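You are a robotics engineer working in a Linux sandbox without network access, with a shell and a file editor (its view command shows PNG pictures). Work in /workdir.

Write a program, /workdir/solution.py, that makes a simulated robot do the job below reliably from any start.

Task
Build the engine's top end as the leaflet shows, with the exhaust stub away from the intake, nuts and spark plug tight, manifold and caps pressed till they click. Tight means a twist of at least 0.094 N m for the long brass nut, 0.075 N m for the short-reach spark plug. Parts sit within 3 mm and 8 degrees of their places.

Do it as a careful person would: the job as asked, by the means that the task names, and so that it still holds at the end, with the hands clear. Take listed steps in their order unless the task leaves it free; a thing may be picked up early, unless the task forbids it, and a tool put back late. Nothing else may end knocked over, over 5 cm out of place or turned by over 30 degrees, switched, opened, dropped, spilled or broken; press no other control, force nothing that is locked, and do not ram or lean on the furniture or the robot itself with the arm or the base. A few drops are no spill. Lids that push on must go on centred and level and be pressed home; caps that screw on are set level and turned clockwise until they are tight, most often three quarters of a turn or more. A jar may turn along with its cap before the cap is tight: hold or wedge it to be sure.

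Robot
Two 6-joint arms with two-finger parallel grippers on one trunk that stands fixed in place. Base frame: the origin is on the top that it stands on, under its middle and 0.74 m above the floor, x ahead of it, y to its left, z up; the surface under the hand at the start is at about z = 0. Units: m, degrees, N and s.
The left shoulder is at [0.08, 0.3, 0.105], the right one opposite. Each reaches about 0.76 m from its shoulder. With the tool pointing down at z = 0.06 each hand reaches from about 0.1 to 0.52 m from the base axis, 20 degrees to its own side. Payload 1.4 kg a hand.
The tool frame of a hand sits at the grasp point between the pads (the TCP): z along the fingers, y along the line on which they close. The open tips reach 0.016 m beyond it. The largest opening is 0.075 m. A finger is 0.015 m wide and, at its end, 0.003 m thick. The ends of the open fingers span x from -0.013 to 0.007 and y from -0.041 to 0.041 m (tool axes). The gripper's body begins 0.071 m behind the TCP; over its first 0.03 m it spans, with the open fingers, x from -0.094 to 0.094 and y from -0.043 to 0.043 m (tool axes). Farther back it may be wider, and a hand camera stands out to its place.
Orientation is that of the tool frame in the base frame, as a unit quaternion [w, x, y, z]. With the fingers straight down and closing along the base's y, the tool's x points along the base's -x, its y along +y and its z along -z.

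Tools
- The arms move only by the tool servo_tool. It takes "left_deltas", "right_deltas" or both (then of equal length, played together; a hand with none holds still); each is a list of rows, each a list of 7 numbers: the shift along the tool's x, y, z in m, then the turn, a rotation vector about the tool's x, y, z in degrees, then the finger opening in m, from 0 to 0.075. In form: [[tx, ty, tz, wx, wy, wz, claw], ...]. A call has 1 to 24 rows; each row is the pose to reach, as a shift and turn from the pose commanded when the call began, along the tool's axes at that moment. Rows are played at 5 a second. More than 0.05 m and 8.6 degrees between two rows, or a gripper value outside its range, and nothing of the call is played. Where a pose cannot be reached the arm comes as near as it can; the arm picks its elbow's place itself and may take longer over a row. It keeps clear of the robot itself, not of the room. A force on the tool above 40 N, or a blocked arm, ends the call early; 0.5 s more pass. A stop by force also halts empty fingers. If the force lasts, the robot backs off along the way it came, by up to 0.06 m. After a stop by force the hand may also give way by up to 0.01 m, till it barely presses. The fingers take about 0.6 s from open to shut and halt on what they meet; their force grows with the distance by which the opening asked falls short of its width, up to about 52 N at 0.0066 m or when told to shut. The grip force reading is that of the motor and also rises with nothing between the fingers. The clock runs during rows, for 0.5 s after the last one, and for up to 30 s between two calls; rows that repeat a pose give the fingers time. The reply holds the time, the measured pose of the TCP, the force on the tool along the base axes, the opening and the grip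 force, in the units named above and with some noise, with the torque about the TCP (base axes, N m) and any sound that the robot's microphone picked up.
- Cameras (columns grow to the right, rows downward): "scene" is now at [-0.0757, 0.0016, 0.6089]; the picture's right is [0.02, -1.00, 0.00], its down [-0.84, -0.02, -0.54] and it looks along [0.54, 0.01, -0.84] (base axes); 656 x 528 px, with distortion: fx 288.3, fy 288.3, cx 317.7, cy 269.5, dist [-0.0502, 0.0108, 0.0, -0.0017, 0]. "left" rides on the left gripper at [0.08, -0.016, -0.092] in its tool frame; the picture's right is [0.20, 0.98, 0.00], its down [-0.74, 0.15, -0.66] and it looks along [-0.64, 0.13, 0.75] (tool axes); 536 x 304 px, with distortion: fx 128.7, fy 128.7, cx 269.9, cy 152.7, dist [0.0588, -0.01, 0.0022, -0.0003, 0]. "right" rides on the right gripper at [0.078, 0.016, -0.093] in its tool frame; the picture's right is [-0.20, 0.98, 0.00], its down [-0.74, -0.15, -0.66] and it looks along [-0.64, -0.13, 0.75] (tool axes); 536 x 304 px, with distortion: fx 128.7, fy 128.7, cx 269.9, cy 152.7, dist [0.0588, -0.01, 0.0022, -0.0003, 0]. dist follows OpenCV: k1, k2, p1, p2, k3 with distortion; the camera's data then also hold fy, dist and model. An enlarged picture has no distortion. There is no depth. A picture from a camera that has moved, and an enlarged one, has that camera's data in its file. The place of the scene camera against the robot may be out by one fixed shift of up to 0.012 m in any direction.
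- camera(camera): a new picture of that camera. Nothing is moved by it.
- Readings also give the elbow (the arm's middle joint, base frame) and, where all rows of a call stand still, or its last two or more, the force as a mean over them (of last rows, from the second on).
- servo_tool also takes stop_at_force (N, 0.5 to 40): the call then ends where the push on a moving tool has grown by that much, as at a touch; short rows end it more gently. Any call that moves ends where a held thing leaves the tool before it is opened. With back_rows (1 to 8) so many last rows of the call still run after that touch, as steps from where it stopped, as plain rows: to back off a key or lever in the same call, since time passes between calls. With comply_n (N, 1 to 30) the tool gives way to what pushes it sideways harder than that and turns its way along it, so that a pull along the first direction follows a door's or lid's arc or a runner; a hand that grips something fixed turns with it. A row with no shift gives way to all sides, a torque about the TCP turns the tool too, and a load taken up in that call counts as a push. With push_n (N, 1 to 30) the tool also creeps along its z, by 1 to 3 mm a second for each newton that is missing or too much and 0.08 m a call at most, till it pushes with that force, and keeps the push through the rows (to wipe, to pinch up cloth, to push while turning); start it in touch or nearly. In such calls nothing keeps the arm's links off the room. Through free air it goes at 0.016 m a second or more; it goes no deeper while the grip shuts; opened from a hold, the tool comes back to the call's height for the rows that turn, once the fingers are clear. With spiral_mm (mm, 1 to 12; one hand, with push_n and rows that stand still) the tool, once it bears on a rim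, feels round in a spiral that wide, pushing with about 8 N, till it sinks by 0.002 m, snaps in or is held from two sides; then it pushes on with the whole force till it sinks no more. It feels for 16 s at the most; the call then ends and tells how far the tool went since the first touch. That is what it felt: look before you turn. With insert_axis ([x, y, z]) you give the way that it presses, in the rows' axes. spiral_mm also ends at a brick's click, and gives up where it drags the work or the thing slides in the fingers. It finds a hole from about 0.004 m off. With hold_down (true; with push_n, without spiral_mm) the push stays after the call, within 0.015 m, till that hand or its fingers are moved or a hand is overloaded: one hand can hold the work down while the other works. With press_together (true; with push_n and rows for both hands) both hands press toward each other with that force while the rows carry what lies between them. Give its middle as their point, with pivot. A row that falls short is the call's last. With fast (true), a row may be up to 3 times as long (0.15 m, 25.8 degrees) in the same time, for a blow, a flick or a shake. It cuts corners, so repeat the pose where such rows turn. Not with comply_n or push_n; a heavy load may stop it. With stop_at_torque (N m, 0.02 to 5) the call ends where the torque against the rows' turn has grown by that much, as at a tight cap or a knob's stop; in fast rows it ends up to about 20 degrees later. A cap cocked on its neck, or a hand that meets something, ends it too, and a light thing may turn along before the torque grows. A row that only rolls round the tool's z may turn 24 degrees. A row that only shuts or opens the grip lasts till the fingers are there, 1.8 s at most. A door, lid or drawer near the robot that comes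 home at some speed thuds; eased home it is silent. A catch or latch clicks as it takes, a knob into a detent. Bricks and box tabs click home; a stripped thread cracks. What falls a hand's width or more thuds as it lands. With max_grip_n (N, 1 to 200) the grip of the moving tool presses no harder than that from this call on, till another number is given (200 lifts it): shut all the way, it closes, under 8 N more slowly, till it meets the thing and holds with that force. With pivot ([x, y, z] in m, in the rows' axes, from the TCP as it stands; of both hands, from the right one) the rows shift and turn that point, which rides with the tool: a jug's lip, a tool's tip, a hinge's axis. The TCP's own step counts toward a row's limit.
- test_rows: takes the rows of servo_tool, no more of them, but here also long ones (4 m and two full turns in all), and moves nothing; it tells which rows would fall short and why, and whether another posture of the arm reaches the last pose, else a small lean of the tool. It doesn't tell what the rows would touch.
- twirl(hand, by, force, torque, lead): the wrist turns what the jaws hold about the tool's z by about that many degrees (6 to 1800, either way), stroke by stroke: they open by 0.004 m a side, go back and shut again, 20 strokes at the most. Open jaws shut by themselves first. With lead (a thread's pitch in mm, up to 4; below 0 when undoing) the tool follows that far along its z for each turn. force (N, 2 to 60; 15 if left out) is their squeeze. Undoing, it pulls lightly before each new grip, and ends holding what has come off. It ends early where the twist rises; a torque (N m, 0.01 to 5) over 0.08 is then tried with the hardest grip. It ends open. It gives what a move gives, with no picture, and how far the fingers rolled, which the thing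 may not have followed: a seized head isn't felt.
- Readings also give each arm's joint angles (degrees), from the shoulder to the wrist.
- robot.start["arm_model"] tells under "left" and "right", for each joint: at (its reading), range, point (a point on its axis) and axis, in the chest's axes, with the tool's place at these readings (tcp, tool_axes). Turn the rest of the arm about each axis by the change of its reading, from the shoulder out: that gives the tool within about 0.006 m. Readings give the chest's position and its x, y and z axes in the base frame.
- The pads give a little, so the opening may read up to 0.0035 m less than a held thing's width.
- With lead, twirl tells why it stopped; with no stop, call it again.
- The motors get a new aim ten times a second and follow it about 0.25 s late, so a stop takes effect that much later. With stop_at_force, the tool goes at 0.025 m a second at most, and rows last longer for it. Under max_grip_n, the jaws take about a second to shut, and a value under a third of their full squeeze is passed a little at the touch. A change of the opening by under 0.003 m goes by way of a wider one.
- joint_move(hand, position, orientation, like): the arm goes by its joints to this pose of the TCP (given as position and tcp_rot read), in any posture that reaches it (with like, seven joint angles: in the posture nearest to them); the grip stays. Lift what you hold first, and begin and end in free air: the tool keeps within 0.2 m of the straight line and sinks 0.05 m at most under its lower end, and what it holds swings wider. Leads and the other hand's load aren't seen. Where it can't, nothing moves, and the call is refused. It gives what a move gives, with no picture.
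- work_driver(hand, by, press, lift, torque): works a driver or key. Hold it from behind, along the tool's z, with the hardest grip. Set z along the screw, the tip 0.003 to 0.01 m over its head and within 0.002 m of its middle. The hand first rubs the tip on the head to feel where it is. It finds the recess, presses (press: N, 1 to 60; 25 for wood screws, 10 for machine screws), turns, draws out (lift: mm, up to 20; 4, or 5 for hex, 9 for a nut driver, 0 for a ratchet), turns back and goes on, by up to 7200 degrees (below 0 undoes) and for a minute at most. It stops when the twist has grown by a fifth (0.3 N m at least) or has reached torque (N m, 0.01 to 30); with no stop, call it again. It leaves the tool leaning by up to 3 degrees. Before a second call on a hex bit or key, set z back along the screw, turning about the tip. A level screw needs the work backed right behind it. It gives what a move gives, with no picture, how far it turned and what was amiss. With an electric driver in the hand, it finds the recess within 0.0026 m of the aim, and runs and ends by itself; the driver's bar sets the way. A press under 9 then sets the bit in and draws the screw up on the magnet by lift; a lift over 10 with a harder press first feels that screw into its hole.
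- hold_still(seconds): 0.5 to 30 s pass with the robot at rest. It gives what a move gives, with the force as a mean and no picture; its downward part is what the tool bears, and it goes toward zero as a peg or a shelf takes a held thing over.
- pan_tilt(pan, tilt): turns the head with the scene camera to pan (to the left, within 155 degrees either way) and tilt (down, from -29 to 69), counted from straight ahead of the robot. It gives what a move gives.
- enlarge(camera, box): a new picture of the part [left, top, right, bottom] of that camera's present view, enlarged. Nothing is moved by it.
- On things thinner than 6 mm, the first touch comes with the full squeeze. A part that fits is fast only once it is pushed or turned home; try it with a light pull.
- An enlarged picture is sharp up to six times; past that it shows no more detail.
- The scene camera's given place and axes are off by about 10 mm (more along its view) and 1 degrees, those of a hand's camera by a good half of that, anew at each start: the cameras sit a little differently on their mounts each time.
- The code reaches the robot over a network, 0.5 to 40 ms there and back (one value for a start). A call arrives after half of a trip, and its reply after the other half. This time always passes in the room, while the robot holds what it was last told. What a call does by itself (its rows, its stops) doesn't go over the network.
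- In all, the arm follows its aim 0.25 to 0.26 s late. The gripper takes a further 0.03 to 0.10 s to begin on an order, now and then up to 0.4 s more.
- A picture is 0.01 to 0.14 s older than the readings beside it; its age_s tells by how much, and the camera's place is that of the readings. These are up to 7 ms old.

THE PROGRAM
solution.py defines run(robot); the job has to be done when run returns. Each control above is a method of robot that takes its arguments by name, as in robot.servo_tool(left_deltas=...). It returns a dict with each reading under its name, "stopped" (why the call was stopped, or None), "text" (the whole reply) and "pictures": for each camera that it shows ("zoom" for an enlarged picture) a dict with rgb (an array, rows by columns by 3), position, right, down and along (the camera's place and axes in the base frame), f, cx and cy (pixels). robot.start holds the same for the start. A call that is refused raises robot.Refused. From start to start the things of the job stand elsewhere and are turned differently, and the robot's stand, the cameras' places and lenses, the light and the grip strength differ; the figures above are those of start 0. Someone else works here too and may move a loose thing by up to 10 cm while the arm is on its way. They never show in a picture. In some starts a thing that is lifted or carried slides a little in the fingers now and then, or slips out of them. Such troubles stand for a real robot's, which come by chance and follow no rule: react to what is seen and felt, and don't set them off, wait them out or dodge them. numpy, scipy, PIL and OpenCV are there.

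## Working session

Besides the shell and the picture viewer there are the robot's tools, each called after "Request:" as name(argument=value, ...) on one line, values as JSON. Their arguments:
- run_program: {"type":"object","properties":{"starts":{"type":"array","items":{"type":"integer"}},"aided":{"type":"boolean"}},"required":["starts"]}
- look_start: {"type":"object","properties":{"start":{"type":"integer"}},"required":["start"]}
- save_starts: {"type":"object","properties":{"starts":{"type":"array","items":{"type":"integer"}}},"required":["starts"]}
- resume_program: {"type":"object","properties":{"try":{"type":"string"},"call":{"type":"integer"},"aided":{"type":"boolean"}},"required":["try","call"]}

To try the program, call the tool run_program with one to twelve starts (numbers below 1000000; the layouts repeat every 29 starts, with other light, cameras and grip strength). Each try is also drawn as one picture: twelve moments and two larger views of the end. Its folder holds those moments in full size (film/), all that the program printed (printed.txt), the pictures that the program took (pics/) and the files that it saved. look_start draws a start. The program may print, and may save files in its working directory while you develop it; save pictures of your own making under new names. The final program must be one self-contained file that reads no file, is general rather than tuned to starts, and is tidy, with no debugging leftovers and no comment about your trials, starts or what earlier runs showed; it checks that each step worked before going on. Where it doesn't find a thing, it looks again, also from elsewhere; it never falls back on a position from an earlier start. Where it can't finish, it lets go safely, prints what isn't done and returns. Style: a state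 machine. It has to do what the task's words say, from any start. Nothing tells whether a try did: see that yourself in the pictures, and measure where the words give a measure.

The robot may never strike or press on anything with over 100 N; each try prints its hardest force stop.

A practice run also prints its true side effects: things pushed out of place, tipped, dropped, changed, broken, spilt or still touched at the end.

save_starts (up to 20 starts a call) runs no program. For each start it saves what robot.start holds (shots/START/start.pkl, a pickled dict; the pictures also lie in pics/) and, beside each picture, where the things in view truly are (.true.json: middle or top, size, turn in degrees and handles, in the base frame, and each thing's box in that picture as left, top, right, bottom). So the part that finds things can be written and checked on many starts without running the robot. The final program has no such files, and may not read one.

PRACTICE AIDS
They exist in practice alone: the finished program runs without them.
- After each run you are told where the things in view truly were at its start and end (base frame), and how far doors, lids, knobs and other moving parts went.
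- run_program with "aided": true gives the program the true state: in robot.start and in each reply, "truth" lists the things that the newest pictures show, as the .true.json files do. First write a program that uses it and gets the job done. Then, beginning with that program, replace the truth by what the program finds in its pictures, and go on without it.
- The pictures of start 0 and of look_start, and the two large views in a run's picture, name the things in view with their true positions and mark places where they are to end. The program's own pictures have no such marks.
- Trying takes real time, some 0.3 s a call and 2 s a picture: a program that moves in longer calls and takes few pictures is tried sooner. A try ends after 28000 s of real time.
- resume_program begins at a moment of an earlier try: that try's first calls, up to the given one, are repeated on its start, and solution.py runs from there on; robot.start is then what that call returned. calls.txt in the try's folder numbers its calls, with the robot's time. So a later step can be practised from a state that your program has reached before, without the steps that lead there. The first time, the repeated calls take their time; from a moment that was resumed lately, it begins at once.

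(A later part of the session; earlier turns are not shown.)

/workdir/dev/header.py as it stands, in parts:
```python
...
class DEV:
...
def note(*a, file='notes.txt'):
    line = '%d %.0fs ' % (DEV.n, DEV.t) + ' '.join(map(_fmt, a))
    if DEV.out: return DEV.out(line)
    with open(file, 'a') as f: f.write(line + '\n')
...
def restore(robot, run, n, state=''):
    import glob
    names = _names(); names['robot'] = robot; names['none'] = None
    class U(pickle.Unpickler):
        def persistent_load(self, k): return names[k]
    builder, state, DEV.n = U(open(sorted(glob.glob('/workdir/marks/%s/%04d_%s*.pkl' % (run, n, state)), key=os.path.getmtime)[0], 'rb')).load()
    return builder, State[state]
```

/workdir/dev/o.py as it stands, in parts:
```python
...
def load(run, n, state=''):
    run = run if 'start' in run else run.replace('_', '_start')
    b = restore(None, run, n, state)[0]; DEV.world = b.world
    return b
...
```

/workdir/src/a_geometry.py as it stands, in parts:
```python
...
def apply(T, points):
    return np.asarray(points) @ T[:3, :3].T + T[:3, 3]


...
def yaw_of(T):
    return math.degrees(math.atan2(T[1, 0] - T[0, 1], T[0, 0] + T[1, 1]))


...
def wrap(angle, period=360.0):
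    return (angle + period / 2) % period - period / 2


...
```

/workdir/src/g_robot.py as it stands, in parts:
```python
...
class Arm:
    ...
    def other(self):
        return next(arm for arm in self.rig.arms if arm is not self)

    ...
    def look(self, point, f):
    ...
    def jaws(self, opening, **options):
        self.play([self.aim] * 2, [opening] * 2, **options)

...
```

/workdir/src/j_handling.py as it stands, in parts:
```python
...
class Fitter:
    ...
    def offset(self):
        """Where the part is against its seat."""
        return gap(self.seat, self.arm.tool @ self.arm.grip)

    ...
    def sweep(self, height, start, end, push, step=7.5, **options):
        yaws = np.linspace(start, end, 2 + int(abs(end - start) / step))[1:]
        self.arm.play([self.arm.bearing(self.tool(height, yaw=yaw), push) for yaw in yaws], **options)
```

```bash
cd /workdir && cat src/j_* src/k_*
```

```text
# ---------------------------------------------------------------- handling a part

def zoom_for(kind):
    return min(520.0, 12000 / kind.radius)


def refind(arm, part):
    """Looks at a loose part from close by and corrects its pose, or takes it out of the world if it isn't there."""
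    world, kind, middle = arm.world, part.kind, part.middle
    view = arm.look(middle, min(380.0, 1.2 * zoom_for(kind)))
    anchor(world, view, arm.camera_pose)
    world.parts.remove(part)
    floors, others = world.floors(), world.bodies()
    seen = sightings(world, [view], kind, kind.rests,
                     lambda spots, margin: np.linalg.norm(spots - middle, axis=1) < 35 + margin, 6)
    for T in [part.T] + supported(floors, kind, part.T, part.eye):
        score, T = match([view], kind, T, looseness(kind, T), others, 8)
        seen.append(Part(kind, T, score * likeness(view, kind, T, others + view.near), view.eye))

    def merit(found):
        astray = norm(np.cross(found.middle - middle, unit(part.eye - middle)))
        afloat = all(abs(T[2, 3] - found.T[2, 3]) > 3 for T in supported(floors, kind, found.T, view.eye))
        return found.score - 0.012 * min(astray, 8) - 0.06 * afloat

    best = max(seen, key=merit)
    note("refind", kind.name, best.score, best.middle - middle, "z", kind.underside(best.T), "tilt", tilt_of(best.T), tint(view, kind, best.T, others + view.near), likeness(view, kind, best.T, others + view.near))  #D
    mark_part([view], kind, best.T)  #D
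    if best.score > FAINT:
        if kind is CYLINDER and best.T[:3, 0] @ part.T[:3, 0] < 0:
            best.T = best.T @ turn(2, 180)
        best.T = facing_right([view], kind, best.T, others, 10)
        part.T, part.score, part.eye = best.T, best.score, best.eye
        world.parts.append(part)
    return best.score > FAINT


def inspect(arm):
    """Measures how the held part sits in the fingers."""
    world, kind = arm.world, arm.held.kind
    middle = apply(arm.tool @ arm.grip, kind.middle)
    views = arm.rig.onlookers(arm, middle - (0, 0, 15), kind.radius + 20)
    views.append(arm.look(middle - (0, 0, 8), zoom_for(kind)))
    anchor(world, views[-1], arm.camera_pose)
    T = arm.tool @ arm.grip
    spread = spread_in(arm.tool, (2, 0.25, 2, 0.4, 4, 0.4))
    guesses = [about(T, kind.middle)(np.r_[0, 0, 0, tilt * arm.tool[:3, 1]]) for tilt in (0, -8, 8, -18, 18)]
    guesses = [T, follow(views[-1], kind, guesses, spread, world.bodies(), 8, views[-1].T[:3, 2])[1]]
    guesses += [shift(*depth * unit(middle - views[-1].eye)) @ guesses[1] for depth in (-4, 4)]
    spins = range(0, kind.period, 15) if kind.facets < kind.period <= 180 else [0]
    spread = spread + spread_in(T, (0, 0, 0, 0, 0, 8 if len(spins) > 1 else 0))
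    score, T = max((match(views, kind, guess, spread, world.bodies(), 7) for guess in guesses), key=lambda e: e[0])
    score, T = max((match(views, kind, T @ turn(2, spin), spread, world.bodies()) for spin in spins), key=lambda e: e[0])
    note("inspect", score, [match([view], kind, T, spread / 99, world.bodies())[0] for view in views], gap(arm.grip, inv(arm.tool) @ T))  #D
    mark_part(views, kind, T)  #D
    if score < FAINT - 0.05:
        raise Setback("the part doesn't show in the fingers")
    arm.grip = inv(arm.tool) @ facing_right(views, kind, T, world.bodies(), 10)


def height_on_guide(world, views, part, seat, entry):
    """How well the pictures show the part over its seat, and how high."""
    kind, others, heights = part.kind, world.bodies(but=part), np.arange(0, entry + 3, 1.5)
    rough = np.zeros(len(heights))
    for (k, height), view in itertools.product(enumerate(heights), views):
        T, small = shift(z=height) @ seat, view.halved(1 if kind.radius > 30 else 0)
        points, along = outline(kind.shape, T, view.eye, others + view.near, 120)
        if len(points):
            rough[k] += len(points) * peak(small.slide(*small.trace(inv(view.T) @ T, points, along), 2))[0]
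    spread = (1, 1, 2, 3, 3, 2) if kind.height < 4 else (0.5, 0.5, 2, 1, 1, 10 if kind.period == 60 else 2)
    found = []
    for height, spin in itertools.product({0, *heights[np.argsort(rough)[-3:]]}, (0, 20, 40) if kind.period == 60 else [0]):
        score, T = match(views, kind, shift(z=height) @ seat @ turn(2, spin), spread, others, 6)
        found.append((score * max(likeness(view, kind, T, others + view.near) for view in views), T))
    score, T = max(found, key=lambda each: each[0])
    note("check", kind.name, score, [match([view], kind, T, [0.1] * 6, others)[0] for view in views], gap(seat, T), "home", found[0][0])  #D
    mark_part(views, kind, T)  #D
    return score, T[2, 3] - seat[2, 3]


class Fitter:
    """Moves a held part along and about the upright line through its seat."""

    def __init__(self, arm, step, placing, width):
        self.arm, self.step, self.placing, self.seat, self.width = arm, step, placing, placing.seat, width
        self.aside = np.zeros(2)

    def tool(self, height, aside=(0, 0), yaw=0.0):
        return shift(*(self.aside + aside), height) @ self.seat @ turn(2, yaw) @ inv(self.arm.grip)

    @property
    def hover(self):
        return self.tool(self.step.entry + Placing.ABOVE)

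    @property
    def offset(self):
        """Where the part is against its seat."""
        return gap(self.seat, self.arm.tool @ self.arm.grip)

    def spiral(self, height, radius, rows=20):
        """Poses that feel round in a widening spiral."""
        shares = np.arange(1, rows + 1) / rows
        return [self.tool(height, radius * share ** 0.7 * np.array([math.cos(angle), math.sin(angle)]))
                for share, angle in zip(shares, 0.95 * np.arange(rows))]

    def enter(self, radius):
        """Lowers the part onto its guide, and feels round where it lands beside that."""
        arm, entry = self.arm, self.step.entry
        arm.move(self.tool(entry - 5), 3)
        note("peck", self.offset, "sunk", entry - self.offset[2])  #D
        if self.offset[2] > entry - 4:
            arm.play([arm.told(T) for T in (*self.spiral(entry - 3.5, radius), self.tool(entry - 5), self.tool(entry - 7))])
            note("stir", self.offset, "sunk", entry - self.offset[2])  #D
        if self.offset[2] < entry - 4 and not self.astray:
            self.aside = self.offset[:2]
            return True
        return False

    @property
    def astray(self):
        return norm(self.offset[:2]) > (4 if self.step.kind.radius < 30 else 6)

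    def lower(self):
        """Slides the part down to where it is let go, and shakes it where it sticks. Gives how high it stays."""
        arm, release, stuck = self.arm, self.placing.release, 0
        goal = release - (0.5 if release else 4)
        while self.offset[2] > release + 1.5 and stuck < 5:
            before = self.offset[2]
            if stuck:
                ring = circle(1.0 + stuck, 0, 6)[:, :2]
                arm.play([arm.told(self.tool(max(goal, before - 6), aside)) for aside in (*ring, *ring, (0, 0))])
            else:
                arm.move(self.tool(max(goal, before - 14)), 7)
            note("lower", stuck, self.offset)  #D
            if self.astray:
                return math.inf
            stuck = 0 if self.offset[2] < before - 3 else stuck + (2 if before < self.step.slide[2] else 1)
        return self.offset[2]

    @property
    def clicked(self):
        sounds = [sound for sound in self.arm.rig.heard if sound in ("snap", "click", "pop")]
        return bool(sounds) and sounds[-1] != "pop"

    def press(self):
        """Presses ever harder till the part clicks, and rubs it round on the way."""
        arm = self.arm
        for force, radius in ((6, 0), (10, 0), (4, 3), (10, 0), (14, 1), (19, 0)):
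            before = math.inf
            while self.offset[2] < before - 4 and self.offset[2] > -25 and not self.clicked:
                before = self.offset[2]
                poses = self.spiral(before, radius, 14) if radius else [self.tool(before - 1)]
                arm.play(arm.rows([arm.bearing(T, force) for T in poses], 6, 3))
                note("press", force, radius, self.offset)  #D
        arm.play(arm.rows([arm.told(self.tool(self.offset[2]))], 10, 4))
        return self.clicked

    def sweep(self, height, start, end, push, step=7.5, **options):
        yaws = np.linspace(start, end, 2 + int(abs(end - start) / step))[1:]
        self.arm.play([self.arm.bearing(self.tool(height, yaw=yaw), push) for yaw in yaws], **options)


# ---------------------------------------------------------------- the state machine

class State(enum.Enum):
    WAKE = "wake"
    SURVEY = "survey"
    SEARCH = "search"
    CHOOSE = "choose"
    APPROACH = "approach"
    TAKE = "take"
    SET_DOWN = "set_down"
    OFFER = "offer"
    ALIGN = "align"
    LAY = "lay"
    SLIDE = "slide"
    SCREW = "screw"
    PRESS = "press"
    RELEASE = "release"
    CHECK = "check"
    REGRIP = "regrip"
    RECOVER = "recover"
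    FINISH = "finish"
    DONE = "done"


class Builder:
    """Each state is the method of that name. It does one thing and returns the state to go on with."""

    PATIENCE = 14

    def __init__(self, robot):
        self.world = World()
        self.rig = Rig(robot, self.world)
        self.todo = list(STEPS)
        self.arm = self.part = self.grasp = self.stage = self.fitter = self.unseen = None
        self.calibrated = self.guided = self.fast = False
        self.failed, self.setbacks, self.offers = [], [], 0

    @property
    def step(self):
        return self.todo[0]

    def work(self, state):
        while state is not State.DONE:
            snapshot(self, state)  #D
            try:
                state = getattr(self, state.value)()
            except Setback as setback:
                note("SETBACK", setback)  #D
                self.setbacks.append(str(setback))
                state = State.RECOVER
            if len(self.setbacks) >= self.PATIENCE and state is not State.DONE:
                state = State.FINISH

    # -- finding

    def wake(self):
        rig = self.rig
        for arm in rig.arms:
            arm.play(arm.rows([READY], 45))
            find_mount(arm)
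            arm.play(arm.rows([PARKED], 45))
        rig.call("pan_tilt", pan=0, tilt=64)
        rig.lenses["scene"] = View(rig.call("camera", camera="scene")["pictures"]["scene"])
        find_bench(rig)
        find_leaflet(rig)
        return State.SURVEY

    def survey(self):
        world, rig = self.world, self.rig
        rig.park()
        views = scene_tiles(rig)
        for view in views:
            anchor(world, view, rig.head_pose)
        for view in views:
            view.T = rig.head_pose()
        for kind in KINDS:
            discover(world, views, kind, open_ground(world))
        self.unseen = table_spots(world)
        for view in views:
            self.unseen = self.unseen[~in_sight(view, self.unseen, world.bodies())]
        if not self.calibrated:
            for arm in rig.arms:
                find_arm(arm)
            self.calibrated = True
        return State.SEARCH

    def search(self):
        doubtful = self.setbacks and all(part.score < CLEAR for part in self.world.loose(self.step.kind))
        if len(self.world.parts) == len(STEPS) and not doubtful or not len(self.unseen):
            return State.CHOOSE
        views, self.unseen = look_out(self.rig, self.unseen)
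        note("looked", len(views), len(self.unseen))  #D
        for kind in KINDS:
            discover(self.world, views, kind, open_ground(self.world))
        return State.SEARCH

    # -- fetching

    def plan(self, parts, arms):
        plans = [(Planner(self.world, arms, self.step, part, self.failed).plan(part.T), part) for part in parts]
        (cost, grasp, stage), part = min(plans, key=lambda each: each[0].cost)
        if grasp:
            self.arm, self.part, self.grasp, self.stage = grasp.arm, part, grasp, stage
            note("plan", cost, self.arm.hand, grasp.azimuth, grasp.lean, grasp.opening, grasp.grounded, part.middle, stage and tilt_of(stage.T))  #D
        return grasp is not None

    def choose(self):
        if not self.todo:
            return State.FINISH
        parts = self.world.loose(self.step.kind)
        if not parts:
            self.setbacks += ["the part is nowhere to be seen"] * (self.PATIENCE // 2)
            self.unseen, self.world.mirages = table_spots(self.world), []
            return State.SEARCH
        if not self.plan(parts, self.rig.arms):
            self.world.parts = [part for part in self.world.parts if part not in parts]
            self.world.mirages += [part for part in parts if part.score < CLEAR]
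            raise Setback("there is no way to grip the part")
        return State.APPROACH

    def approach(self):
        arm, part = self.arm, self.part
        arm.other.make_way(part.middle)
        arm.travel(arm.told(self.grasp.over(HOVER)), claw=self.grasp.opening)
        if not refind(arm, part):
            self.world.mirages.append(part)
            raise Setback("the part isn't where it was seen")
        if not self.plan([part], [arm]):
            return State.CHOOSE
        return State.TAKE

    def take(self):
        arm, grasp, part = self.arm, self.grasp, self.part
        if norm(gap(arm.tool, grasp.over(HOVER))) > 25:
            self.failed.append((arm, arm.tool))
            self.offers += 1
            if self.offers % 4:
                return State.APPROACH
            arm.travel(arm.told(grasp.over(HOVER)))
        self.failed.append((arm, grasp.tool))
        arm.claw, self.offers = grasp.opening, 0
        arm.settle(grasp.over(4), 1.0, 3.0, 3)
        if grasp.grounded:
            arm.move(shift(z=1) @ grasp.tool, 8)
            arm.play([arm.bearing(grasp.tool, 5 if part.kind.height < 4 else 2)])
        else:
            arm.settle(grasp.tool, 1.2, 1.5, 2, 10)
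        if gap(grasp.tool, arm.tool)[2] > 4:
            raise Setback("a finger landed on something")
        arm.jaws(0, max_grip_n=part.kind.squeeze)
        nominal = inv(grasp_pose(grasp.hold, grasp.azimuth, grasp.lean))
        note("closed", arm.opening, gap(grasp.tool, arm.tool))  #D
        if not self.gripping:
            raise Setback("the fingers missed the part")
        self.world.parts.remove(part)
        arm.held, arm.grip = part, nudged(nominal, gap(nominal, inv(arm.tool) @ grasp.T) * (1, 0, 1, 0, 1, 0))
        arm.move(grasp.over(HOVER), 8)
        return State.SET_DOWN if self.stage else State.OFFER

    @property
    def gripping(self):
        return self.grasp.hold.width - 4.5 < self.arm.opening < self.grasp.width * 1.1 + 1.5

    def set_down(self):
        """Puts the part on the table, to be taken again in a better way."""
        arm, part = self.arm, self.part
        stage = self.stage or Planner(self.world, [arm], self.step, part, []).rest(self.grasp)
        tool = shift(z=part.kind.underside(stage.T) - part.kind.underside(stage.tool @ arm.grip)) @ stage.tool
        arm.other.make_way(stage.T[:3, 3])
        arm.travel(arm.told(stage.over(HOVER)))
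        anchor(self.world, arm.look(stage.T[:3, 3], 220), arm.camera_pose)
        arm.move(shift(z=-3) @ tool, 5)
        part.T, part.eye = arm.tool @ arm.grip, arm.camera_pose()[:3, 3]
        self.let_go(stage.opening)
        arm.move(stage.over(HOVER), 10)
        return State.CHOOSE

    def let_go(self, opening):
        arm = self.arm
        arm.held = self.stage = None
        self.world.parts.append(self.part)
        arm.play([arm.aim] * 3, [arm.opening + 3.5, opening, opening], max_grip_n=200)

    # -- fitting

    def place(self):
        placing = Placing(self.arm, self.step, self.arm.grip, self.grasp.width, self.world.solids())
        note("placing", placing.cost, yaw_of(placing.seat), placing.release, placing.swing)  #D
        self.fitter = Fitter(self.arm, self.step, placing, self.grasp.width)
        return placing.cost < math.inf

    def offer(self):
        arm = self.arm
        self.offers += 1
        if self.offers > 8 or not self.place():
            self.setbacks.append("the part can't be fitted as it is held")
            return State.SET_DOWN
        if norm(gap(arm.tool, self.fitter.hover)) > 12:
            arm.travel(arm.told(self.fitter.hover))
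            anchor(self.world, arm.look(self.step.seat[:3, 3] * (1, 1, 0.7), 220), arm.camera_pose)
        if not self.gripping:
            raise Setback("the part has slipped")
        inspect(arm)
        return State.ALIGN if self.place() and norm(gap(arm.tool, self.fitter.hover)) < 20 else State.OFFER

    def align(self):
        self.arm.settle(self.fitter.tool(self.step.entry + 3), 0.7, 1.5, 3)
        self.rig.heard.clear()
        self.fast = False
        return State(self.step.finish)

    def lay(self):
        self.guided = self.fitter.enter(min(2.5 + 0.5 * self.offers, 4.5))
        if self.guided:
            return State.SLIDE
        self.arm.move(self.fitter.hover, 10)
        return State.OFFER

    def slide(self):
        fitter = self.fitter
        self.guided = self.fast = fitter.lower() < min(self.step.entry - 6, self.step.slide[2] + 20)
        if self.guided:
            return State.RELEASE
        self.arm.move(fitter.hover, 10)
        return State.OFFER

    def press(self):
        self.guided = self.fast = self.fitter.press()
        if not self.fast:
            self.arm.move(self.fitter.hover, 10)
            return State.OFFER
        return State.RELEASE

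    def release(self):
        arm, fitter = self.arm, self.fitter
        self.part.T = arm.tool @ arm.grip
        note("released", fitter.offset)  #D
        self.let_go(self.grasp.width + 7)
        arm.move(fitter.hover, 15)
        return State.CHECK

    def check(self):
        world, arm, part, step, seat = self.world, self.arm, self.part, self.step, self.fitter.seat
        part.T = seat
        views = self.rig.onlookers(arm, part.middle + (0, 0, step.entry / 2), part.kind.radius + step.entry / 2)
        views.append(arm.look(part.middle, zoom_for(part.kind)))
        anchor(world, views[-1], arm.camera_pose)
        score, height = height_on_guide(world, views, part, seat, step.entry)
        if score < FAINT - 0.05:
            world.parts.remove(part)
            self.guided = False
            raise Setback("the part isn't on the engine")
        if height > step.slide[1] + 2.5 or not self.fast or step.finish == "press" and not self.fitter.clicked:
            part.T = shift(z=height) @ seat
            self.setbacks.append("the part isn't home")
            return State.REGRIP
        note("FITTED", part.kind.name)  #D
        part.fitted, self.guided = True, False
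        self.todo.pop(0)
        self.failed, self.setbacks, self.offers = [], [], 0
        return State.CHOOSE

    def regrip(self):
        """Takes hold of a part that is on its guide but not home."""
        arm, fitter, part = self.arm, self.fitter, self.part
        if norm(gap(arm.tool, fitter.hover)) > 12:
            arm.travel(arm.told(fitter.hover))
        height = part.T[2, 3] - fitter.seat[2, 3]
        arm.settle(fitter.tool(max(height, fitter.placing.release)), 1.5, 2.0, 2, 10)
        arm.jaws(0, max_grip_n=part.kind.squeeze)
        if not self.gripping:
            raise Setback("the fingers missed the part")
        self.world.parts.remove(part)
        arm.held = part
        return State.SLIDE if self.step.finish == "lay" and height < self.step.entry - 3 else State(self.step.finish)

    # -- when something has gone wrong

    def recover(self):
        arm = self.arm
        if self.world.leaflet is None:
            return State.WAKE
        if arm and arm.held and self.guided:
            return State.RELEASE
        if arm and arm.held and arm.opening < 3:
            arm.held = None
        if arm and room(arm, arm.q, self.world.solids(), arm.opening, arm.carried) < 8:
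            if not arm.held:
                arm.jaws(min(75, max(arm.opening + 6, self.grasp.opening)), max_grip_n=200)
            higher = raised(arm, arm.q, 30)
            arm.play(arm.rows([arm.q if higher is None else higher], 10))
        if arm and arm.held:
            return State.SET_DOWN if self.stage or not self.gripping or self.offers > 2 else State.OFFER
        if self.guided:
            return State.CHECK
        return State.CHOOSE if len(self.world.parts) == len(STEPS) and self.calibrated else State.SURVEY

    def finish(self):
        """Lets go, clears the hands and tells what isn't done."""
        endings = [self.recover] if self.setbacks else []
        endings += [lambda: self.arm and self.arm.held and (self.release if self.guided else self.set_down)()]
        for ending in endings + [arm.park for arm in self.rig.arms if self.world.leaflet is not None]:
            try:
                ending()
            except Setback as setback:
                print("While stopping:", setback)
        if self.todo:
            print(f"Not done ({self.setbacks[-1]}):", ", ".join(step.kind.name for step in self.todo))
        return State.DONE


def run(robot):
    Builder(robot).work(State.WAKE)
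```

```bash
cd /workdir && cat dev/cfg.py build.py dev/o.py v.sh ed.py mk.py; ls dev runs marks; cat dev/header.py 2>/dev/null
```

```text
def screw(self):
    arm, F = self.arm, self.fitter
    grip = {0: 8, 1: 15, 6: 25, 2: 12, 8: 18}.get(DEV.start, 12)
    back, forth = F.placing.swing
    def say(tag, yaw):
        o = F.offset; note(tag, o[:3], 'lag', wrap(yaw_of(arm.tool @ arm.grip) - yaw_of(F.seat) - yaw), 'dq', arm.q - arm.sent, 'w', arm.opening, 'M', self.rig.readings[arm.hand + '_ft_torque'][2])
    def see():
        held, arm.held = arm.held, None
        views = [arm.other.look(apply(F.seat, (0, 0, 15)), 770), arm.look(apply(F.seat, (0, 0, 15)), 420)]; anchor(self.world, views[1], arm.camera_pose)
        arm.held = held
        return height_on_guide(self.world, views, self.part, F.seat, self.step.entry)
    F.sweep(self.step.entry, 0, 0, 3); say('on', 0)
    F.sweep(F.offset[2], 0, back, 3, max_grip_n=grip); say('back', back)
    hs = []
    for k in range(32):
        F.sweep(F.offset[2], back, -forth, 3); say('stroke %d' % k, -forth)
        h = F.offset[2]
        if k == 0:
            F.sweep(h, -forth, -forth + 0.01, -4); say('pull', -forth)
            F.sweep(h, -forth, -forth + 0.01, 2); say('push', -forth)
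        self.guided = True
        F.sweep(h, -forth, -forth, 0); arm.jaws(F.width + 9)
        F.sweep(h, -forth, 0, 0, 20, fast=True)
        score, h2 = see(); hs.append(h2)
        if score < 0.3 or len(hs) > 5 and np.mean(hs[-6:-3]) - np.mean(hs[-3:]) < 0.3: break
        F.sweep(h2, 0, back, 0, 20, fast=True); arm.jaws(0); say('regrip', back)
    self.fast = True
    self.step.seat[2, 3] += h2; F.seat[2, 3] += h2
    return State.RELEASE
Builder.screw = screw
def run(robot):
    b = Builder(robot); DEV.limit = 1700
    b.todo = STEPS[:11] if DEV.start in (0, 1, 6, 2, 8) else STEPS[:6] + STEPS[14:]
    try:
        b.work(State.WAKE)
    except Exception: note(traceback.format_exc()); print(traceback.format_exc()[-300:])
"""python3 build.py [cfg.py]  -> dev solution.py ;  python3 build.py final -> clean solution.py"""
import glob, sys
body = ''.join(open(f).read() for f in sorted(glob.glob('/workdir/src/*.py')))
if sys.argv[1:2] == ['final']:
    text = ''.join(l for l in body.splitlines(True) if not l.rstrip().endswith('#D'))
else:
    text = open('/workdir/dev/header.py').read() + body + ''.join('\n' + open(f).read() for f in sys.argv[1:])
compile(text, 'solution.py', 'exec')
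open('/workdir/solution.py', 'w').write(text)
print(len(text.splitlines()), 'lines')
"""offline: load the built sources and a saved state"""
import sys, glob, os
os.chdir('/workdir')
src = open('dev/header.py').read() + ''.join(open(f).read() for f in sorted(glob.glob('src/*.py')))
exec(compile(src, 'all', 'exec'), globals())
DEV.out = print
import json
from PIL import Image
def pic(run, n):
    f = glob.glob('/workdir/runs/%s/pics/%03d_*.png' % (run, n))[0]
    d = json.load(open(f[:-3] + 'json')); d['rgb'] = np.array(Image.open(f).convert('RGB')); v = View(d); v.number = n
    return v
def load(run, n, state=''):
    run = run if 'start' in run else run.replace('_', '_start')
    b = restore(None, run, n, state)[0]; DEV.world = b.world
    return b
np.set_printoptions(precision=1, suppress=True, linewidth=160)
def looks(run):
    """yields (state, n, builder after, views) for every survey or search step"""
    run = run if 'start' in run else run.replace('_', '_start')
    fs = sorted(glob.glob('marks/%s/*.pkl' % run), key=lambda f: (int(os.path.basename(f)[:4]), os.path.getmtime(f)))
    st = [(int(os.path.basename(f)[:4]), os.path.basename(f)[5:-4]) for f in fs]
    calls = {int(l.split()[0]): l.split()[-1] for l in open('runs/%s/calls.txt' % run)}
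    pics = sorted(int(os.path.basename(f).split('_')[0]) for f in glob.glob('runs/%s/pics/*zoom.png' % run))
    num = dict(zip([n for n in calls if calls[n] == 'enlarge'], pics))
    for (n, s), (m, t) in zip(st, st[1:]):
        ns = [k for k in range(n + 1, m + 1) if k in num]
        if s in ('SURVEY', 'SEARCH') and ns:
            b = load(run, m, t); vs = [pic(run, num[k]) for k in ns]
            if s == 'SURVEY':
                vs = [v for v in vs if v.width > 600]
                for v in vs: v.T = b.rig.head_pose(); v.near = b.rig.stands() + [x for a in b.rig.arms for x in a.bodies()]
            else:
                a = min(b.rig.arms, key=lambda a: norm((b.world.base @ vs[0].read - a.camera_pose())[:3, 3]))
                for v in vs: v.T = a.camera_pose(); v.wood = b.rig.lenses[a.hand].wood; v.near = b.rig.stands() + a.other.bodies() + [x for x in a.bodies() if x[0] not in (WRIST, LENS)]
            yield s, m, b, vs
def draw(v, items, k=1.0):
    im = cv2.resize(v.rgb[:, :, ::-1], None, fx=k, fy=k)
    for shape, T, c in items:
        for u, w in v.project(apply(T, outline(shape, T, v.eye, most=400)[0])) * k:
            if 0 <= u < im.shape[1] and 0 <= w < im.shape[0]: im[int(w), int(u)] = c
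    return im
def tile(ims, cols, f='tmp/a.png'):
    h, w = max(i.shape[0] for i in ims), max(i.shape[1] for i in ims); rows = -(-len(ims) // cols); o = np.zeros((h * rows, w * cols, 3), np.uint8)
    for k, i in enumerate(ims): o[k // cols * h:, k % cols * w:][:i.shape[0], :i.shape[1]] = i
    cv2.imwrite(f, o)
#!/bin/bash
# v.sh run_start from to  (from may be Fn = after n-th FITTED)
d=/workdir/runs/${1%%_*}_start${1##*_}; a=${2:-0}; b=${3:-99999}
[[ $a == F* ]] && a=$(( $(grep FITTED $d/notes.txt | sed -n ${a#F}p | cut -d' ' -f1) + 1 ))
[[ $b == F* ]] && b=$(grep FITTED $d/notes.txt | sed -n ${b#F}p | cut -d' ' -f1)
/workdir/n.sh $1 $a ${b:-99999} "settled|anchor|locate|== (SEARCH|ALIGN|LAY|RELEASE|CHECK|CHOOSE|APPROACH|TAKE|OFFER|SLIDE|RECOVER)|looked|lower 0|^ |^$|^Trace${4:+|$4}" | sed 's/ [0-9]*s / /; s/   truth-est/  T/' | cut -c1-140 | uniq
import glob
def path(p): return glob.glob('/workdir/src/'+p+'*.py')[0] if len(p)==1 else '/workdir/'+p
def sub(p,*pairs):
    p=path(p); s=open(p).read()
    for a,b in pairs:
        assert s.count(a)==1,(p,a,s.count(a)); s=s.replace(a,b)
    open(p,'w').write(s)
def cut(p,start,end,new):
    p=path(p); s=open(p).read(); assert s.count(start)==1,(start,s.count(start))
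    a=s.index(start); b=len(s) if end is None else s.index(end,a+1)
    open(p,'w').write(s[:a]+new+s[b:])
import sys,glob
from mont import mont
run,cols,scale=sys.argv[1:4]; a,b=run.split('_')
mont([f'/workdir/marks/{a}_start{b}/{int(n):04d}.jpg' for n in sys.argv[4:]],int(cols),'/workdir/tmp/a.png',float(scale))
dev:
__pycache__
ba1.py
ba2.pkl
ba2.py
ba3.pkl
ba3.py
ba4.py
bal.py
base0.py
cal1.py
cal2.py
cal3.py
cal4.py
cal5.py
cal6.py
cal7.py
cal8.py
cfg.py
d1.py
d2.py
du.py
f1.py
f2.pkl
f2.py
header.py
jt.py
mos.py
names.py
o.py
p0.py
p1.py
pf.py
s1.py
sc.pkl
sc.py
sc2.py
t1.py
t2.py

marks:
009_start0
009_start29
010_start0
011_start0
011_start29
011_start58
012_start0
012_start1
012_start12
012_start2
012_start3
012_start6
012_start8
012_start9
013_start0
013_start1
013_start12
013_start2
013_start3
013_start6
013_start8
013_start9

runs:
002_start0
003_start0
003_start1
003_start2
003_start3
004_start0
005_start0
006_start0
006_start1
006_start10
006_start12
006_start16
006_start17
006_start2
006_start3
006_start4
006_start6
006_start8
006_start9
007_start0
008_start0
009_start0
009_start29
010_start0
011_start0
011_start29
011_start58
012_start0
012_start1
012_start12
012_start2
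012_start3
012_start6
012_start8
012_start9
013_start0
013_start1
013_start12
013_start2
013_start3
013_start6
013_start8
013_start9
import os
os.environ['OMP_NUM_THREADS'] = '1'; os.environ['OPENBLAS_NUM_THREADS'] = '1'
import pickle, time, re, traceback, io
import numpy as np, cv2
class DEV:
    n = 0; t = 0.0; marks = 0; cpu = time.process_time(); wall = time.time(); truth = None
    m = re.search(r'start(\d+)', os.getcwd()); start = int(m.group(1)) if m else -1
    out = None; limit = 1500
def _fmt(a):
    if isinstance(a, np.ndarray) or isinstance(a, (list, tuple)) and len(a) and isinstance(a[0], (float, np.floating)):
        return '[' + ' '.join('%.1f' % x if abs(x) >= 10 else '%.2f' % x for x in np.ravel(a)) + ']'
    return '%.2f' % a if isinstance(a, (float, np.floating)) else str(a)
def note(*a, file='notes.txt'):
    line = '%d %.0fs ' % (DEV.n, DEV.t) + ' '.join(map(_fmt, a))
    if DEV.out: return DEV.out(line)
    with open(file, 'a') as f: f.write(line + '\n')
KNOWN = ('time', 'left_', 'right_', 'chest', 'head', 'left joints allow', 'right joints allow')
def called(name, args, r):
    DEV.n += 1; DEV.marks = 0; DEV.t = r.get('time', DEV.t)
    if r.get('pictures'): DEV.truth = r.get('truth')
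    h = 'left' if 'left_deltas' in args else 'right'
    if 'time' in r:
        extra = [l for l in r['text'].split('\n') if not l.startswith(KNOWN + ('heard',))]
        keys = {k: v for k, v in r.items() if not k.startswith(KNOWN + ('text', 'pictures', 'truth')) and v and k != 'stops so far' and not k.startswith('stopped in')}
        note(name, h, len(args.get(h + '_deltas', [])), {k: v for k, v in args.items() if 'deltas' not in k}, 1000 * np.array(r[h + '_position']), 'F', np.array(r[h + '_contact_force']),
             'M', np.array(r[h + '_ft_torque']), 'w', 1000 * r[h + '_grip_width'], r[h + '_grasp_force'], 'wall %d cpu %d' % (time.time() - DEV.wall, time.process_time() - DEV.cpu), file='log.txt')
        if keys: note('!!', keys)
def mark(view, points, tag=''):
    if DEV.out: return
    k = 2
    if getattr(view, '_im', None) is None:
        view._im = cv2.resize(view.rgb[:, :, ::-1], None, fx=k, fy=k, interpolation=cv2.INTER_CUBIC); view._k = 0
    col = [(0, 255, 0), (0, 0, 255), (255, 0, 255), (255, 255, 0)][view._k % 4]; view._k += 1
    for u, v in (view.project(points) + 0.5) * k - 0.5:
        if 0 <= u < k * view.width - 1 and 0 <= v < k * view.height - 1: view._im[int(v):int(v) + 2, int(u):int(u) + 2] = col
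    cv2.putText(view._im, str(view.number), (4, 22), 0, 0.8, (255, 255, 255), 2)
    os.makedirs('/workdir/marks/' + os.path.basename(os.getcwd()), exist_ok=True)
    cv2.imwrite('/workdir/marks/%s/%04d.jpg' % (os.path.basename(os.getcwd()), view.number), view._im, [1, 90])
TRUE = {'dowel': 'hollow', 'nut': 'long', 'washer': 'thick', 'base gasket': 'green', 'head gasket': 'copper', 'cylinder': 'finned', 'head': 'cylinder', 'suppressor cap': 'orange', 'reed valve': 'reed', 'spark plug': 'short', 'manifold': 'intake', 'red cap': 'red'}
def mark_part(views, kind, T):
    ts = [(apply(DEV.world.base, 1000 * np.array(t['centre'])) - apply(T, kind.middle), t) for t in DEV.truth or [] if t['name'].startswith(TRUE[kind.name])]
    if ts:
        d, t = min(ts, key=lambda e: norm(e[0])); note('   truth-est', d, 'z', 1000 * np.array(t['foot_top_z']), 'tilt', t['tilt'], 'yaw', t['yaw'])
    for view in views: mark(view, apply(T, outline(kind.shape, T, view.eye, [b for b in view.near if b[0] is not kind.shape], most=260)[0]))
def _names():
    g = globals(); d = {k: v for k, v in g.items() if isinstance(v, (Kind, Shape)) or isinstance(v, type) and v.__module__ == Kind.__module__}
    d.update({'step%d' % i: s for i, s in enumerate(STEPS)}); return d
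def snapshot(builder, state):
    DEV.world = builder.world
    if time.time() - DEV.wall > DEV.limit or os.path.exists('/workdir/STOP'): raise TimeoutError('dev limit')
    note('==', state.name, builder.todo[0].kind.name if builder.todo else '')
    ids = {id(v): k for k, v in _names().items()}; ids[id(builder.rig.robot)] = 'robot'
    class P(pickle.Pickler):
        def persistent_id(self, o): return 'none' if isinstance(o, np.ndarray) and o.nbytes > 400000 else ids.get(id(o))
    d = '/workdir/marks/' + os.path.basename(os.getcwd()); os.makedirs(d, exist_ok=True)
    with open('%s/%04d_%s.pkl' % (d, DEV.n, state.name), 'wb') as f: P(f).dump((builder, state.name, DEV.n))
def restore(robot, run, n, state=''):
    import glob
    names = _names(); names['robot'] = robot; names['none'] = None
    class U(pickle.Unpickler):
        def persistent_load(self, k): return names[k]
    builder, state, DEV.n = U(open(sorted(glob.glob('/workdir/marks/%s/%04d_%s*.pkl' % (run, n, state)), key=os.path.getmtime)[0], 'rb')).load()
    return builder, State[state]
```

```bash
cd /workdir && ./n.sh 013_6 515 570 "settled|anchor" | cut -c1-170; ls marks/013_start6/*.pkl | tail -5; cat n.sh; python3 - <<'E'
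import json,glob
f=glob.glob('/workdir/shots/6/pics/*scene*true.json')[0]
for t in json.load(open(f)) if isinstance(json.load(open(f)),list) else json.load(open(f))['things']:
    if t['name'].startswith(('long','short')): print(t); 
E
```

```text
515 668s stroke 12 [1.95 -0.30 2.65] lag 0.14 dq [0.27 -0.74 0.52 -1.36 -0.11 -0.01] w 12.30 M 0.10
520 672s check nut 0.65 [0.50 0.75] [2.15 1.33 0.25 -0.24 -0.37 54.7] home 0.64
520 672s    truth-est [-2.23 -0.84 1.74] z [171.0 189.0] tilt 0 yaw 71.00
522 675s regrip [-0.40 1.66 2.88] lag 0.35 dq [0.43 -0.29 0.68 -0.58 -0.09 0.20] w 12.30 M 0.01
523 679s stroke 13 [1.76 0.11 1.96] lag 0.28 dq [0.25 -0.54 0.27 -1.19 0.17 -0.18] w 12.30 M 0.04
528 682s check nut 0.65 [0.47 0.77] [2.09 1.33 -0.06 -0.24 -0.31 54.5] home 0.64
528 682s    truth-est [-2.18 -0.84 2.05] z [171.0 189.0] tilt 0 yaw -49.00
530 686s regrip [-0.17 1.85 2.53] lag 0.31 dq [0.45 -0.20 0.59 -0.53 -0.01 0.23] w 12.30 M -0.07
531 690s stroke 14 [2.85 -0.18 1.82] lag -0.08 dq [0.27 -0.53 0.25 -1.27 -0.31 0.19] w 12.30 M 0.08
536 693s check nut 0.66 [0.46 0.76] [2.23 1.37 -0.37 -0.31 -0.57 54.2] home 0.61
536 693s    truth-est [-2.28 -0.87 1.37] z [170.0 188.0] tilt 0 yaw -170.00
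538 696s regrip [-0.37 1.85 1.87] lag 0.30 dq [0.55 -0.19 0.63 -0.60 -0.31 0.30] w 12.30 M 0.02
539 700s stroke 15 [2.04 -0.26 1.54] lag -0.21 dq [0.35 -0.66 0.31 -1.14 -0.23 0.41] w 12.30 M 0.07
544 704s check nut 0.61 [0.22 0.79] [0.32 0.08 0.49 -0.49 0.31 -4.10] home 0.60
544 704s    truth-est [-0.52 0.34 0.50] z [170.0 188.0] tilt 0 yaw 71.00
546 707s regrip [-0.20 2.62 2.73] lag 0.38 dq [0.63 -0.56 1.08 -1.12 -0.21 0.28] w 12.30 M -0.03
547 711s stroke 16 [3.09 -0.42 2.23] lag -0.21 dq [0.21 -0.47 0.18 -1.18 -0.31 0.26] w 12.30 M 0.07
552 714s check nut 0.62 [0.23 0.82] [0.03 -0.23 0.55 -0.32 0.34 -4.00] home 0.62
552 714s    truth-est [-0.23 0.69 0.44] z [170.0 188.0] tilt 0 yaw -49.00
552 714s == RELEASE nut
552 714s released [-1.25 1.89 3.38 -0.39 0.18 0.17]
554 717s == CHECK nut
557 717s check nut 0.70 [0.77 0.30 0.86] [-0.06 -0.13 -0.04 -0.18 0.23 -4.54] home 0.70
557 717s    truth-est [-0.12 0.61 0.49] z [170.0 188.0] tilt 0 yaw -49.00
557 717s FITTED nut
557 717s == CHOOSE 
557 717s == FINISH 
marks/013_start6/0414_SCREW.pkl
marks/013_start6/0552_RELEASE.pkl
marks/013_start6/0554_CHECK.pkl
marks/013_start6/0557_CHOOSE.pkl
marks/013_start6/0557_FINISH.pkl
#!/bin/bash
# n.sh run_start [from] [to] [exclude regex]
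d=$(ls -d /workdir/runs/${1%%_*}_start${1##*_})
awk -v a=${2:-0} -v b=${3:-999999} '!($1+0<a || $1+0>b) || $2 !~ /s$/' $d/notes.txt | grep -v "joints allow" | grep -vE "${4:-settled|anchor|truth-est|locate}" | cut -c1-170
{'name': 'long brass nut', 'centre': [0.135, -0.07, 0.009], 'size': [0.013, 0.015, 0.018], 'yaw': 160.0, 'tilt': 0, 'foot_top_z': [0.0, 0.018], 'box': [320, 395, 328, 405]}
{'name': 'long brass nut', 'centre': [0.196, -0.12, 0.009], 'size': [0.013, 0.015, 0.018], 'yaw': 23.0, 'tilt': 0, 'foot_top_z': [0.0, 0.018], 'box': [339, 358, 346, 370]}
{'name': 'long brass nut', 'centre': [0.193, -0.028, 0.009], 'size': [0.013, 0.015, 0.018], 'yaw': 2.0, 'tilt': 0, 'foot_top_z': [0.0, 0.018], 'box': [293, 370, 301, 380]}
{'name': 'short-reach spark plug', 'centre': [0.435, -0.329, 0.034], 'size': [0.021, 0.024, 0.068], 'yaw': -160.0, 'tilt': 0, 'foot_top_z': [0.0, 0.068], 'box': [395, 243, 404, 264]}
```

```bash
cd /workdir && cp dev/cfg.py dev/cfg013.py && cat > dev/cfg.py <<'E'
def run(robot):
    self, state = restore(robot, '013_start6', 552, 'RELEASE'); DEV.world = self.world
    arm, F = self.arm, self.fitter
    F.seat[2, 3] = 169
    back, forth = F.placing.swing
    def say(tag, yaw):
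        o = F.offset; note(tag, o[:3], 'lag', wrap(yaw_of(arm.tool @ arm.grip) - yaw_of(F.seat) - yaw), 'dq', (arm.q - arm.sent)[3:], 'w', arm.opening, 'M', self.rig.readings[arm.hand + '_ft_torque'][2], 'g', self.rig.readings[arm.hand + '_grasp_force'])
    def see():
        arm.other.look(apply(F.seat, (0, 0, 15)), 770)
        t = max((t for t in DEV.truth if t['name'].startswith('long')), key=lambda t: t['centre'][2]); note('TRUTH', {k: v for k, v in t.items() if k not in ('name', 'box', 'size')}); return t['yaw']
    try:
        for grip, n in ((8, 4), (12, 2), (18, 1), (25, 1), (35, 1), (200, 2)):
            for k in range(n):
                F.sweep(0.5, 0, back, 0, 20, fast=True); arm.jaws(0, max_grip_n=grip); say('regrip %d' % grip, back)
                ys = np.linspace(back, -forth, 5)
                for a, b in zip(ys, ys[1:]):
                    F.sweep(F.offset[2], a, b, 3); say('  part', b)
                h = F.offset[2]
                F.sweep(h, -forth, -forth, 0); arm.jaws(F.width + 9)
                F.sweep(h, -forth, 0, 0, 20, fast=True)
                see()
    except Exception: note(traceback.format_exc()); print(traceback.format_exc()[-300:])
E
python3 build.py dev/cfg.py
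```

```text
2314 lines
```

Request:
resume_program(try="013_start6", call=552, aided=true)

```text
start 6: the program ran to its end; ended at 821 s after 85 calls; force stops 3, the hardest at 54 N; side effects: none; picture: runs/014_start6/film.png
truly, at the start (base frame, m): hollow dowel middle [0.342, -0.332, 0.019], turned -151.0 degrees; hollow dowel middle [0.321, -0.36, 0.019], turned -40.0 degrees; green base gasket middle [0.287, 0.134, 0.018], turned -89.0 degrees; finned cylinder middle [0.461, -0.183, 0.028], turned 94.0 degrees; copper head gasket middle [0.258, 0.24, 0.018], turned -90.0 degrees; cylinder head middle [0.536, 0.256, 0.012], turned 29.0 degrees; thick head washer middle [0.345, 0.257, 0.019], turned -90.0 degrees; thick head washer middle [0.328, 0.223, 0.011], turned -89.0 degrees; thick head washer middle [0.345, 0.145, 0.019], turned -91.0 degrees; thick head washer middle [0.345, 0.115, 0.019], turned -89.0 degrees; reed valve middle [0.514, -0.316, 0.018], turned 86.0 degrees; long brass nut middle [0.135, -0.07, 0.009], turned 160.0 degrees; long brass nut middle [0.196, -0.12, 0.009], turned 23.0 degrees; long brass nut middle [0.193, -0.028, 0.009], turned 2.0 degrees; short-reach spark plug middle [0.435, -0.329, 0.034], turned -160.0 degrees; orange suppressor cap middle [0.35, -0.206, 0.022], turned 175.0 degrees
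truly, at the end (base frame, m): green base gasket middle [0.31, -0.046, 0.085], turned -90.0 degrees; finned cylinder middle [0.311, -0.037, 0.113], turned -90.0 degrees; copper head gasket middle [0.31, -0.045, 0.142], turned -91.0 degrees; cylinder head middle [0.31, -0.045, 0.154], turned -90.0 degrees; thick head washer middle [0.33, -0.019, 0.168], turned -134.0 degrees; thick head washer middle [0.291, -0.071, 0.168], turned -151.0 degrees; thick head washer middle [0.29, -0.019, 0.168], turned -138.0 degrees; thick head washer middle [0.33, -0.071, 0.168], turned -98.0 degrees; reed valve middle [0.514, -0.316, 0.018], turned 86.0 degrees; long brass nut middle [0.33, -0.071, 0.178], turned 123.0 degrees; long brass nut middle [0.196, -0.12, 0.009], turned 23.0 degrees; long brass nut middle [0.193, -0.028, 0.009], turned 2.0 degrees; short-reach spark plug middle [0.435, -0.329, 0.034], turned -160.0 degrees; orange suppressor cap middle [0.35, -0.206, 0.022], turned 175.0 degrees; intake manifold middle [0.427, -0.03, 0.017], turned 122.0 degrees; top end leaflet middle [0.629, -0.07, 0.133], turned -90.0 degrees
^^^^^^^^^^^^^^^^^^^^^^^^^^^^^^^^^^^^^^^^^^^^^^^^^^^^^^^^^^^^^^^^^^^^^^
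  File "solution.py", line 1309, in play
    raise Setback(reply["stopped"] or "a pose is out of reach")
<run_path>.Setback: stopped in row 5 (right hand): the held thing left the tool; the commanded pose is now the measured one
```

```bash
cd /workdir && ./n.sh 014_6 0 9999 "settled|anchor|^ |^Trace" | cut -c1-150
```

```text
554 718s regrip 8 [-0.40 2.16 3.21] lag 0.40 dq [-0.52 -0.16 0.21] w 12.60 M 0.01 g 9.80
555 719s   part [1.05 1.19 2.44] lag 0.68 dq [-0.92 0.76 -0.37] w 12.60 M 0.10 g 10.30
556 721s   part [1.58 1.69 2.33] lag 0.26 dq [-1.61 -0.07 0.13] w 12.60 M 0.08 g 10.10
557 722s   part [2.09 0.96 2.65] lag 0.18 dq [-1.64 -0.06 0.06] w 12.60 M 0.08 g 9.80
558 724s   part [2.40 -0.00 2.53] lag 0.50 dq [-1.60 -0.39 -0.32] w 12.60 M 0.08 g 10.10
562 727s TRUTH {'centre': [0.33, -0.071, 0.178], 'yaw': -168.0, 'tilt': 0, 'foot_top_z': [0.169, 0.187]}
564 730s regrip 8 [-0.19 1.46 3.45] lag 0.29 dq [-0.66 -0.24 0.34] w 12.60 M -0.02 g 7.60
565 732s   part [0.50 0.84 2.73] lag 0.57 dq [-0.98 0.50 -0.26] w 12.90 M 0.12 g 8.70
566 733s   part [1.13 0.62 2.02] lag 0.76 dq [-1.27 0.35 -0.49] w 14.30 M 0.10 g 10.20
567 735s   part [-0.43 0.06 1.75] lag 0.36 dq [-1.11 0.07 0.01] w 13.30 M 0.07 g 3.50
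568 736s   part [-1.33 0.99 0.92] lag 0.70 dq [-0.98 0.15 -0.20] w 14.30 M 0.10 g 11.00
572 740s TRUTH {'centre': [0.33, -0.071, 0.178], 'yaw': 157.0, 'tilt': 0, 'foot_top_z': [0.169, 0.187]}
574 742s regrip 8 [0.15 0.60 3.23] lag 0.30 dq [-0.40 -0.25 0.14] w 14.30 M 0.03 g 10.00
575 744s   part [-0.68 -1.05 1.35] lag -0.14 dq [-0.81 0.16 0.45] w 12.90 M 0.08 g 8.00
576 746s   part [-0.89 -0.62 0.05] lag 0.72 dq [-0.68 0.29 -0.38] w 14.30 M 0.08 g 11.10
577 748s   part [-0.33 0.25 -0.02] lag -0.02 dq [-0.94 -0.28 0.46] w 13.30 M 0.10 g 5.50
578 749s   part [-0.57 0.62 -1.00] lag 0.70 dq [-1.28 0.14 -0.32] w 14.30 M 0.13 g 10.40
582 752s TRUTH {'centre': [0.33, -0.071, 0.178], 'yaw': 156.0, 'tilt': 0, 'foot_top_z': [0.169, 0.187]}
584 755s regrip 8 [-0.12 1.54 3.65] lag 0.49 dq [-0.74 -0.06 0.04] w 14.30 M -0.03 g 9.80
585 757s   part [-0.23 -0.59 1.53] lag 0.29 dq [-0.83 0.41 -0.03] w 13.30 M 0.08 g 4.80
586 758s   part [-0.23 -0.23 0.60] lag 0.61 dq [-0.91 0.32 -0.31] w 14.30 M 0.12 g 10.20
587 760s   part [-1.75 -0.55 0.45] lag 0.49 dq [-1.11 0.25 -0.09] w 13.30 M 0.06 g 5.60
588 761s   part [0.07 -0.25 -0.72] lag 0.30 dq [-0.66 0.20 -0.13] w 14.30 M -0.03 g 10.60
592 764s TRUTH {'centre': [0.33, -0.071, 0.178], 'yaw': 155.0, 'tilt': 0, 'foot_top_z': [0.169, 0.187]}
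594 767s regrip 12 [-0.27 1.44 2.98] lag 0.44 dq [-0.37 -0.15 0.10] w 14.30 M 0.07 g 13.10
595 769s   part [-0.65 -1.08 1.47] lag -0.08 dq [-0.40 0.61 0.27] w 12.90 M 0.04 g 7.80
596 771s   part [-0.45 -0.29 0.19] lag 0.84 dq [-1.10 0.18 -0.47] w 14.00 M 0.09 g 14.40
597 772s   part [-1.38 -0.19 0.56] lag 0.25 dq [-0.98 0.03 0.20] w 13.60 M 0.07 g 11.50
598 774s   part [0.01 0.30 0.00] lag 0.82 dq [-1.39 -0.02 -0.48] w 14.00 M 0.13 g 13.80
602 777s TRUTH {'centre': [0.33, -0.071, 0.178], 'yaw': 150.0, 'tilt': 0, 'foot_top_z': [0.169, 0.187]}
604 780s regrip 12 [-0.14 1.73 3.73] lag 0.24 dq [-0.74 -0.11 0.33] w 14.00 M 0.03 g 13.30
605 781s   part [0.27 -0.50 2.27] lag 0.32 dq [-1.08 0.41 -0.09] w 13.60 M 0.03 g 11.10
606 783s   part [-0.10 -1.32 0.94] lag 0.69 dq [-0.92 0.13 -0.48] w 14.00 M 0.18 g 13.50
607 784s   part [-2.11 -0.24 1.10] lag 0.11 dq [-0.55 0.11 0.37] w 13.60 M 0.11 g 10.80
608 786s   part [-0.29 -0.30 0.83] lag 0.57 dq [-1.02 0.08 -0.31] w 14.00 M 0.05 g 12.90
612 789s TRUTH {'centre': [0.33, -0.071, 0.178], 'yaw': 149.0, 'tilt': 0, 'foot_top_z': [0.169, 0.187]}
614 792s regrip 18 [-0.20 1.12 3.62] lag 0.29 dq [-0.66 -0.24 0.30] w 13.60 M 0.00 g 14.90
615 794s   part [0.59 -1.32 1.96] lag -0.30 dq [-0.68 0.24 0.35] w 13.30 M 0.02 g 15.00
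616 796s   part [-0.92 -0.97 1.26] lag 1.27 dq [-0.67 -0.07 -0.85] w 13.60 M 0.13 g 18.70
617 797s   part [-2.38 -0.32 1.00] lag 0.58 dq [-0.65 0.36 -0.11] w 13.60 M 0.06 g 18.70
618 799s   part [-1.13 0.76 1.03] lag 1.03 dq [-0.82 0.18 -0.59] w 13.60 M 0.24 g 18.90
622 802s TRUTH {'centre': [0.33, -0.071, 0.178], 'yaw': 146.0, 'tilt': 0, 'foot_top_z': [0.169, 0.187]}
624 805s regrip 25 [0.18 1.59 3.99] lag 0.24 dq [-0.35 -0.15 0.30] w 13.60 M 0.04 g 21.80
625 806s   part [-0.57 -1.59 3.03] lag 0.27 dq [-0.72 0.30 -0.06] w 13.60 M 0.06 g 22.20
626 808s   part [-0.57 -0.67 2.54] lag 1.55 dq [-0.70 0.23 -1.17] w 12.60 M 0.19 g 25.80
627 810s   part [-3.18 -1.48 2.93] lag 0.91 dq [-0.51 0.32 -0.46] w 14.00 M 0.19 g 27.50
628 812s   part [-4.29 1.50 3.03] lag 1.49 dq [-0.42 0.81 -0.84] w 12.30 M 0.15 g 23.80
632 815s TRUTH {'centre': [0.33, -0.071, 0.178], 'yaw': 134.0, 'tilt': 0, 'foot_top_z': [0.169, 0.187]}
634 818s regrip 35 [0.10 1.28 4.02] lag 0.33 dq [-0.63 -0.32 0.20] w 12.30 M 0.00 g 33.40
635 819s   part [1.89 2.47 3.82] lag 1.31 dq [-1.49 0.70 -0.86] w 13.60 M 0.24 g 30.30
636 821s !! {'stopped': 'stopped in row 5 (right hand): the held thing left the tool; the commanded pose is now the measured one'}
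637 821s Traceback (most recent call last):
<run_path>.Setback: stopped in row 5 (right hand): the held thing left the tool; the commanded pose is now the measured one
```

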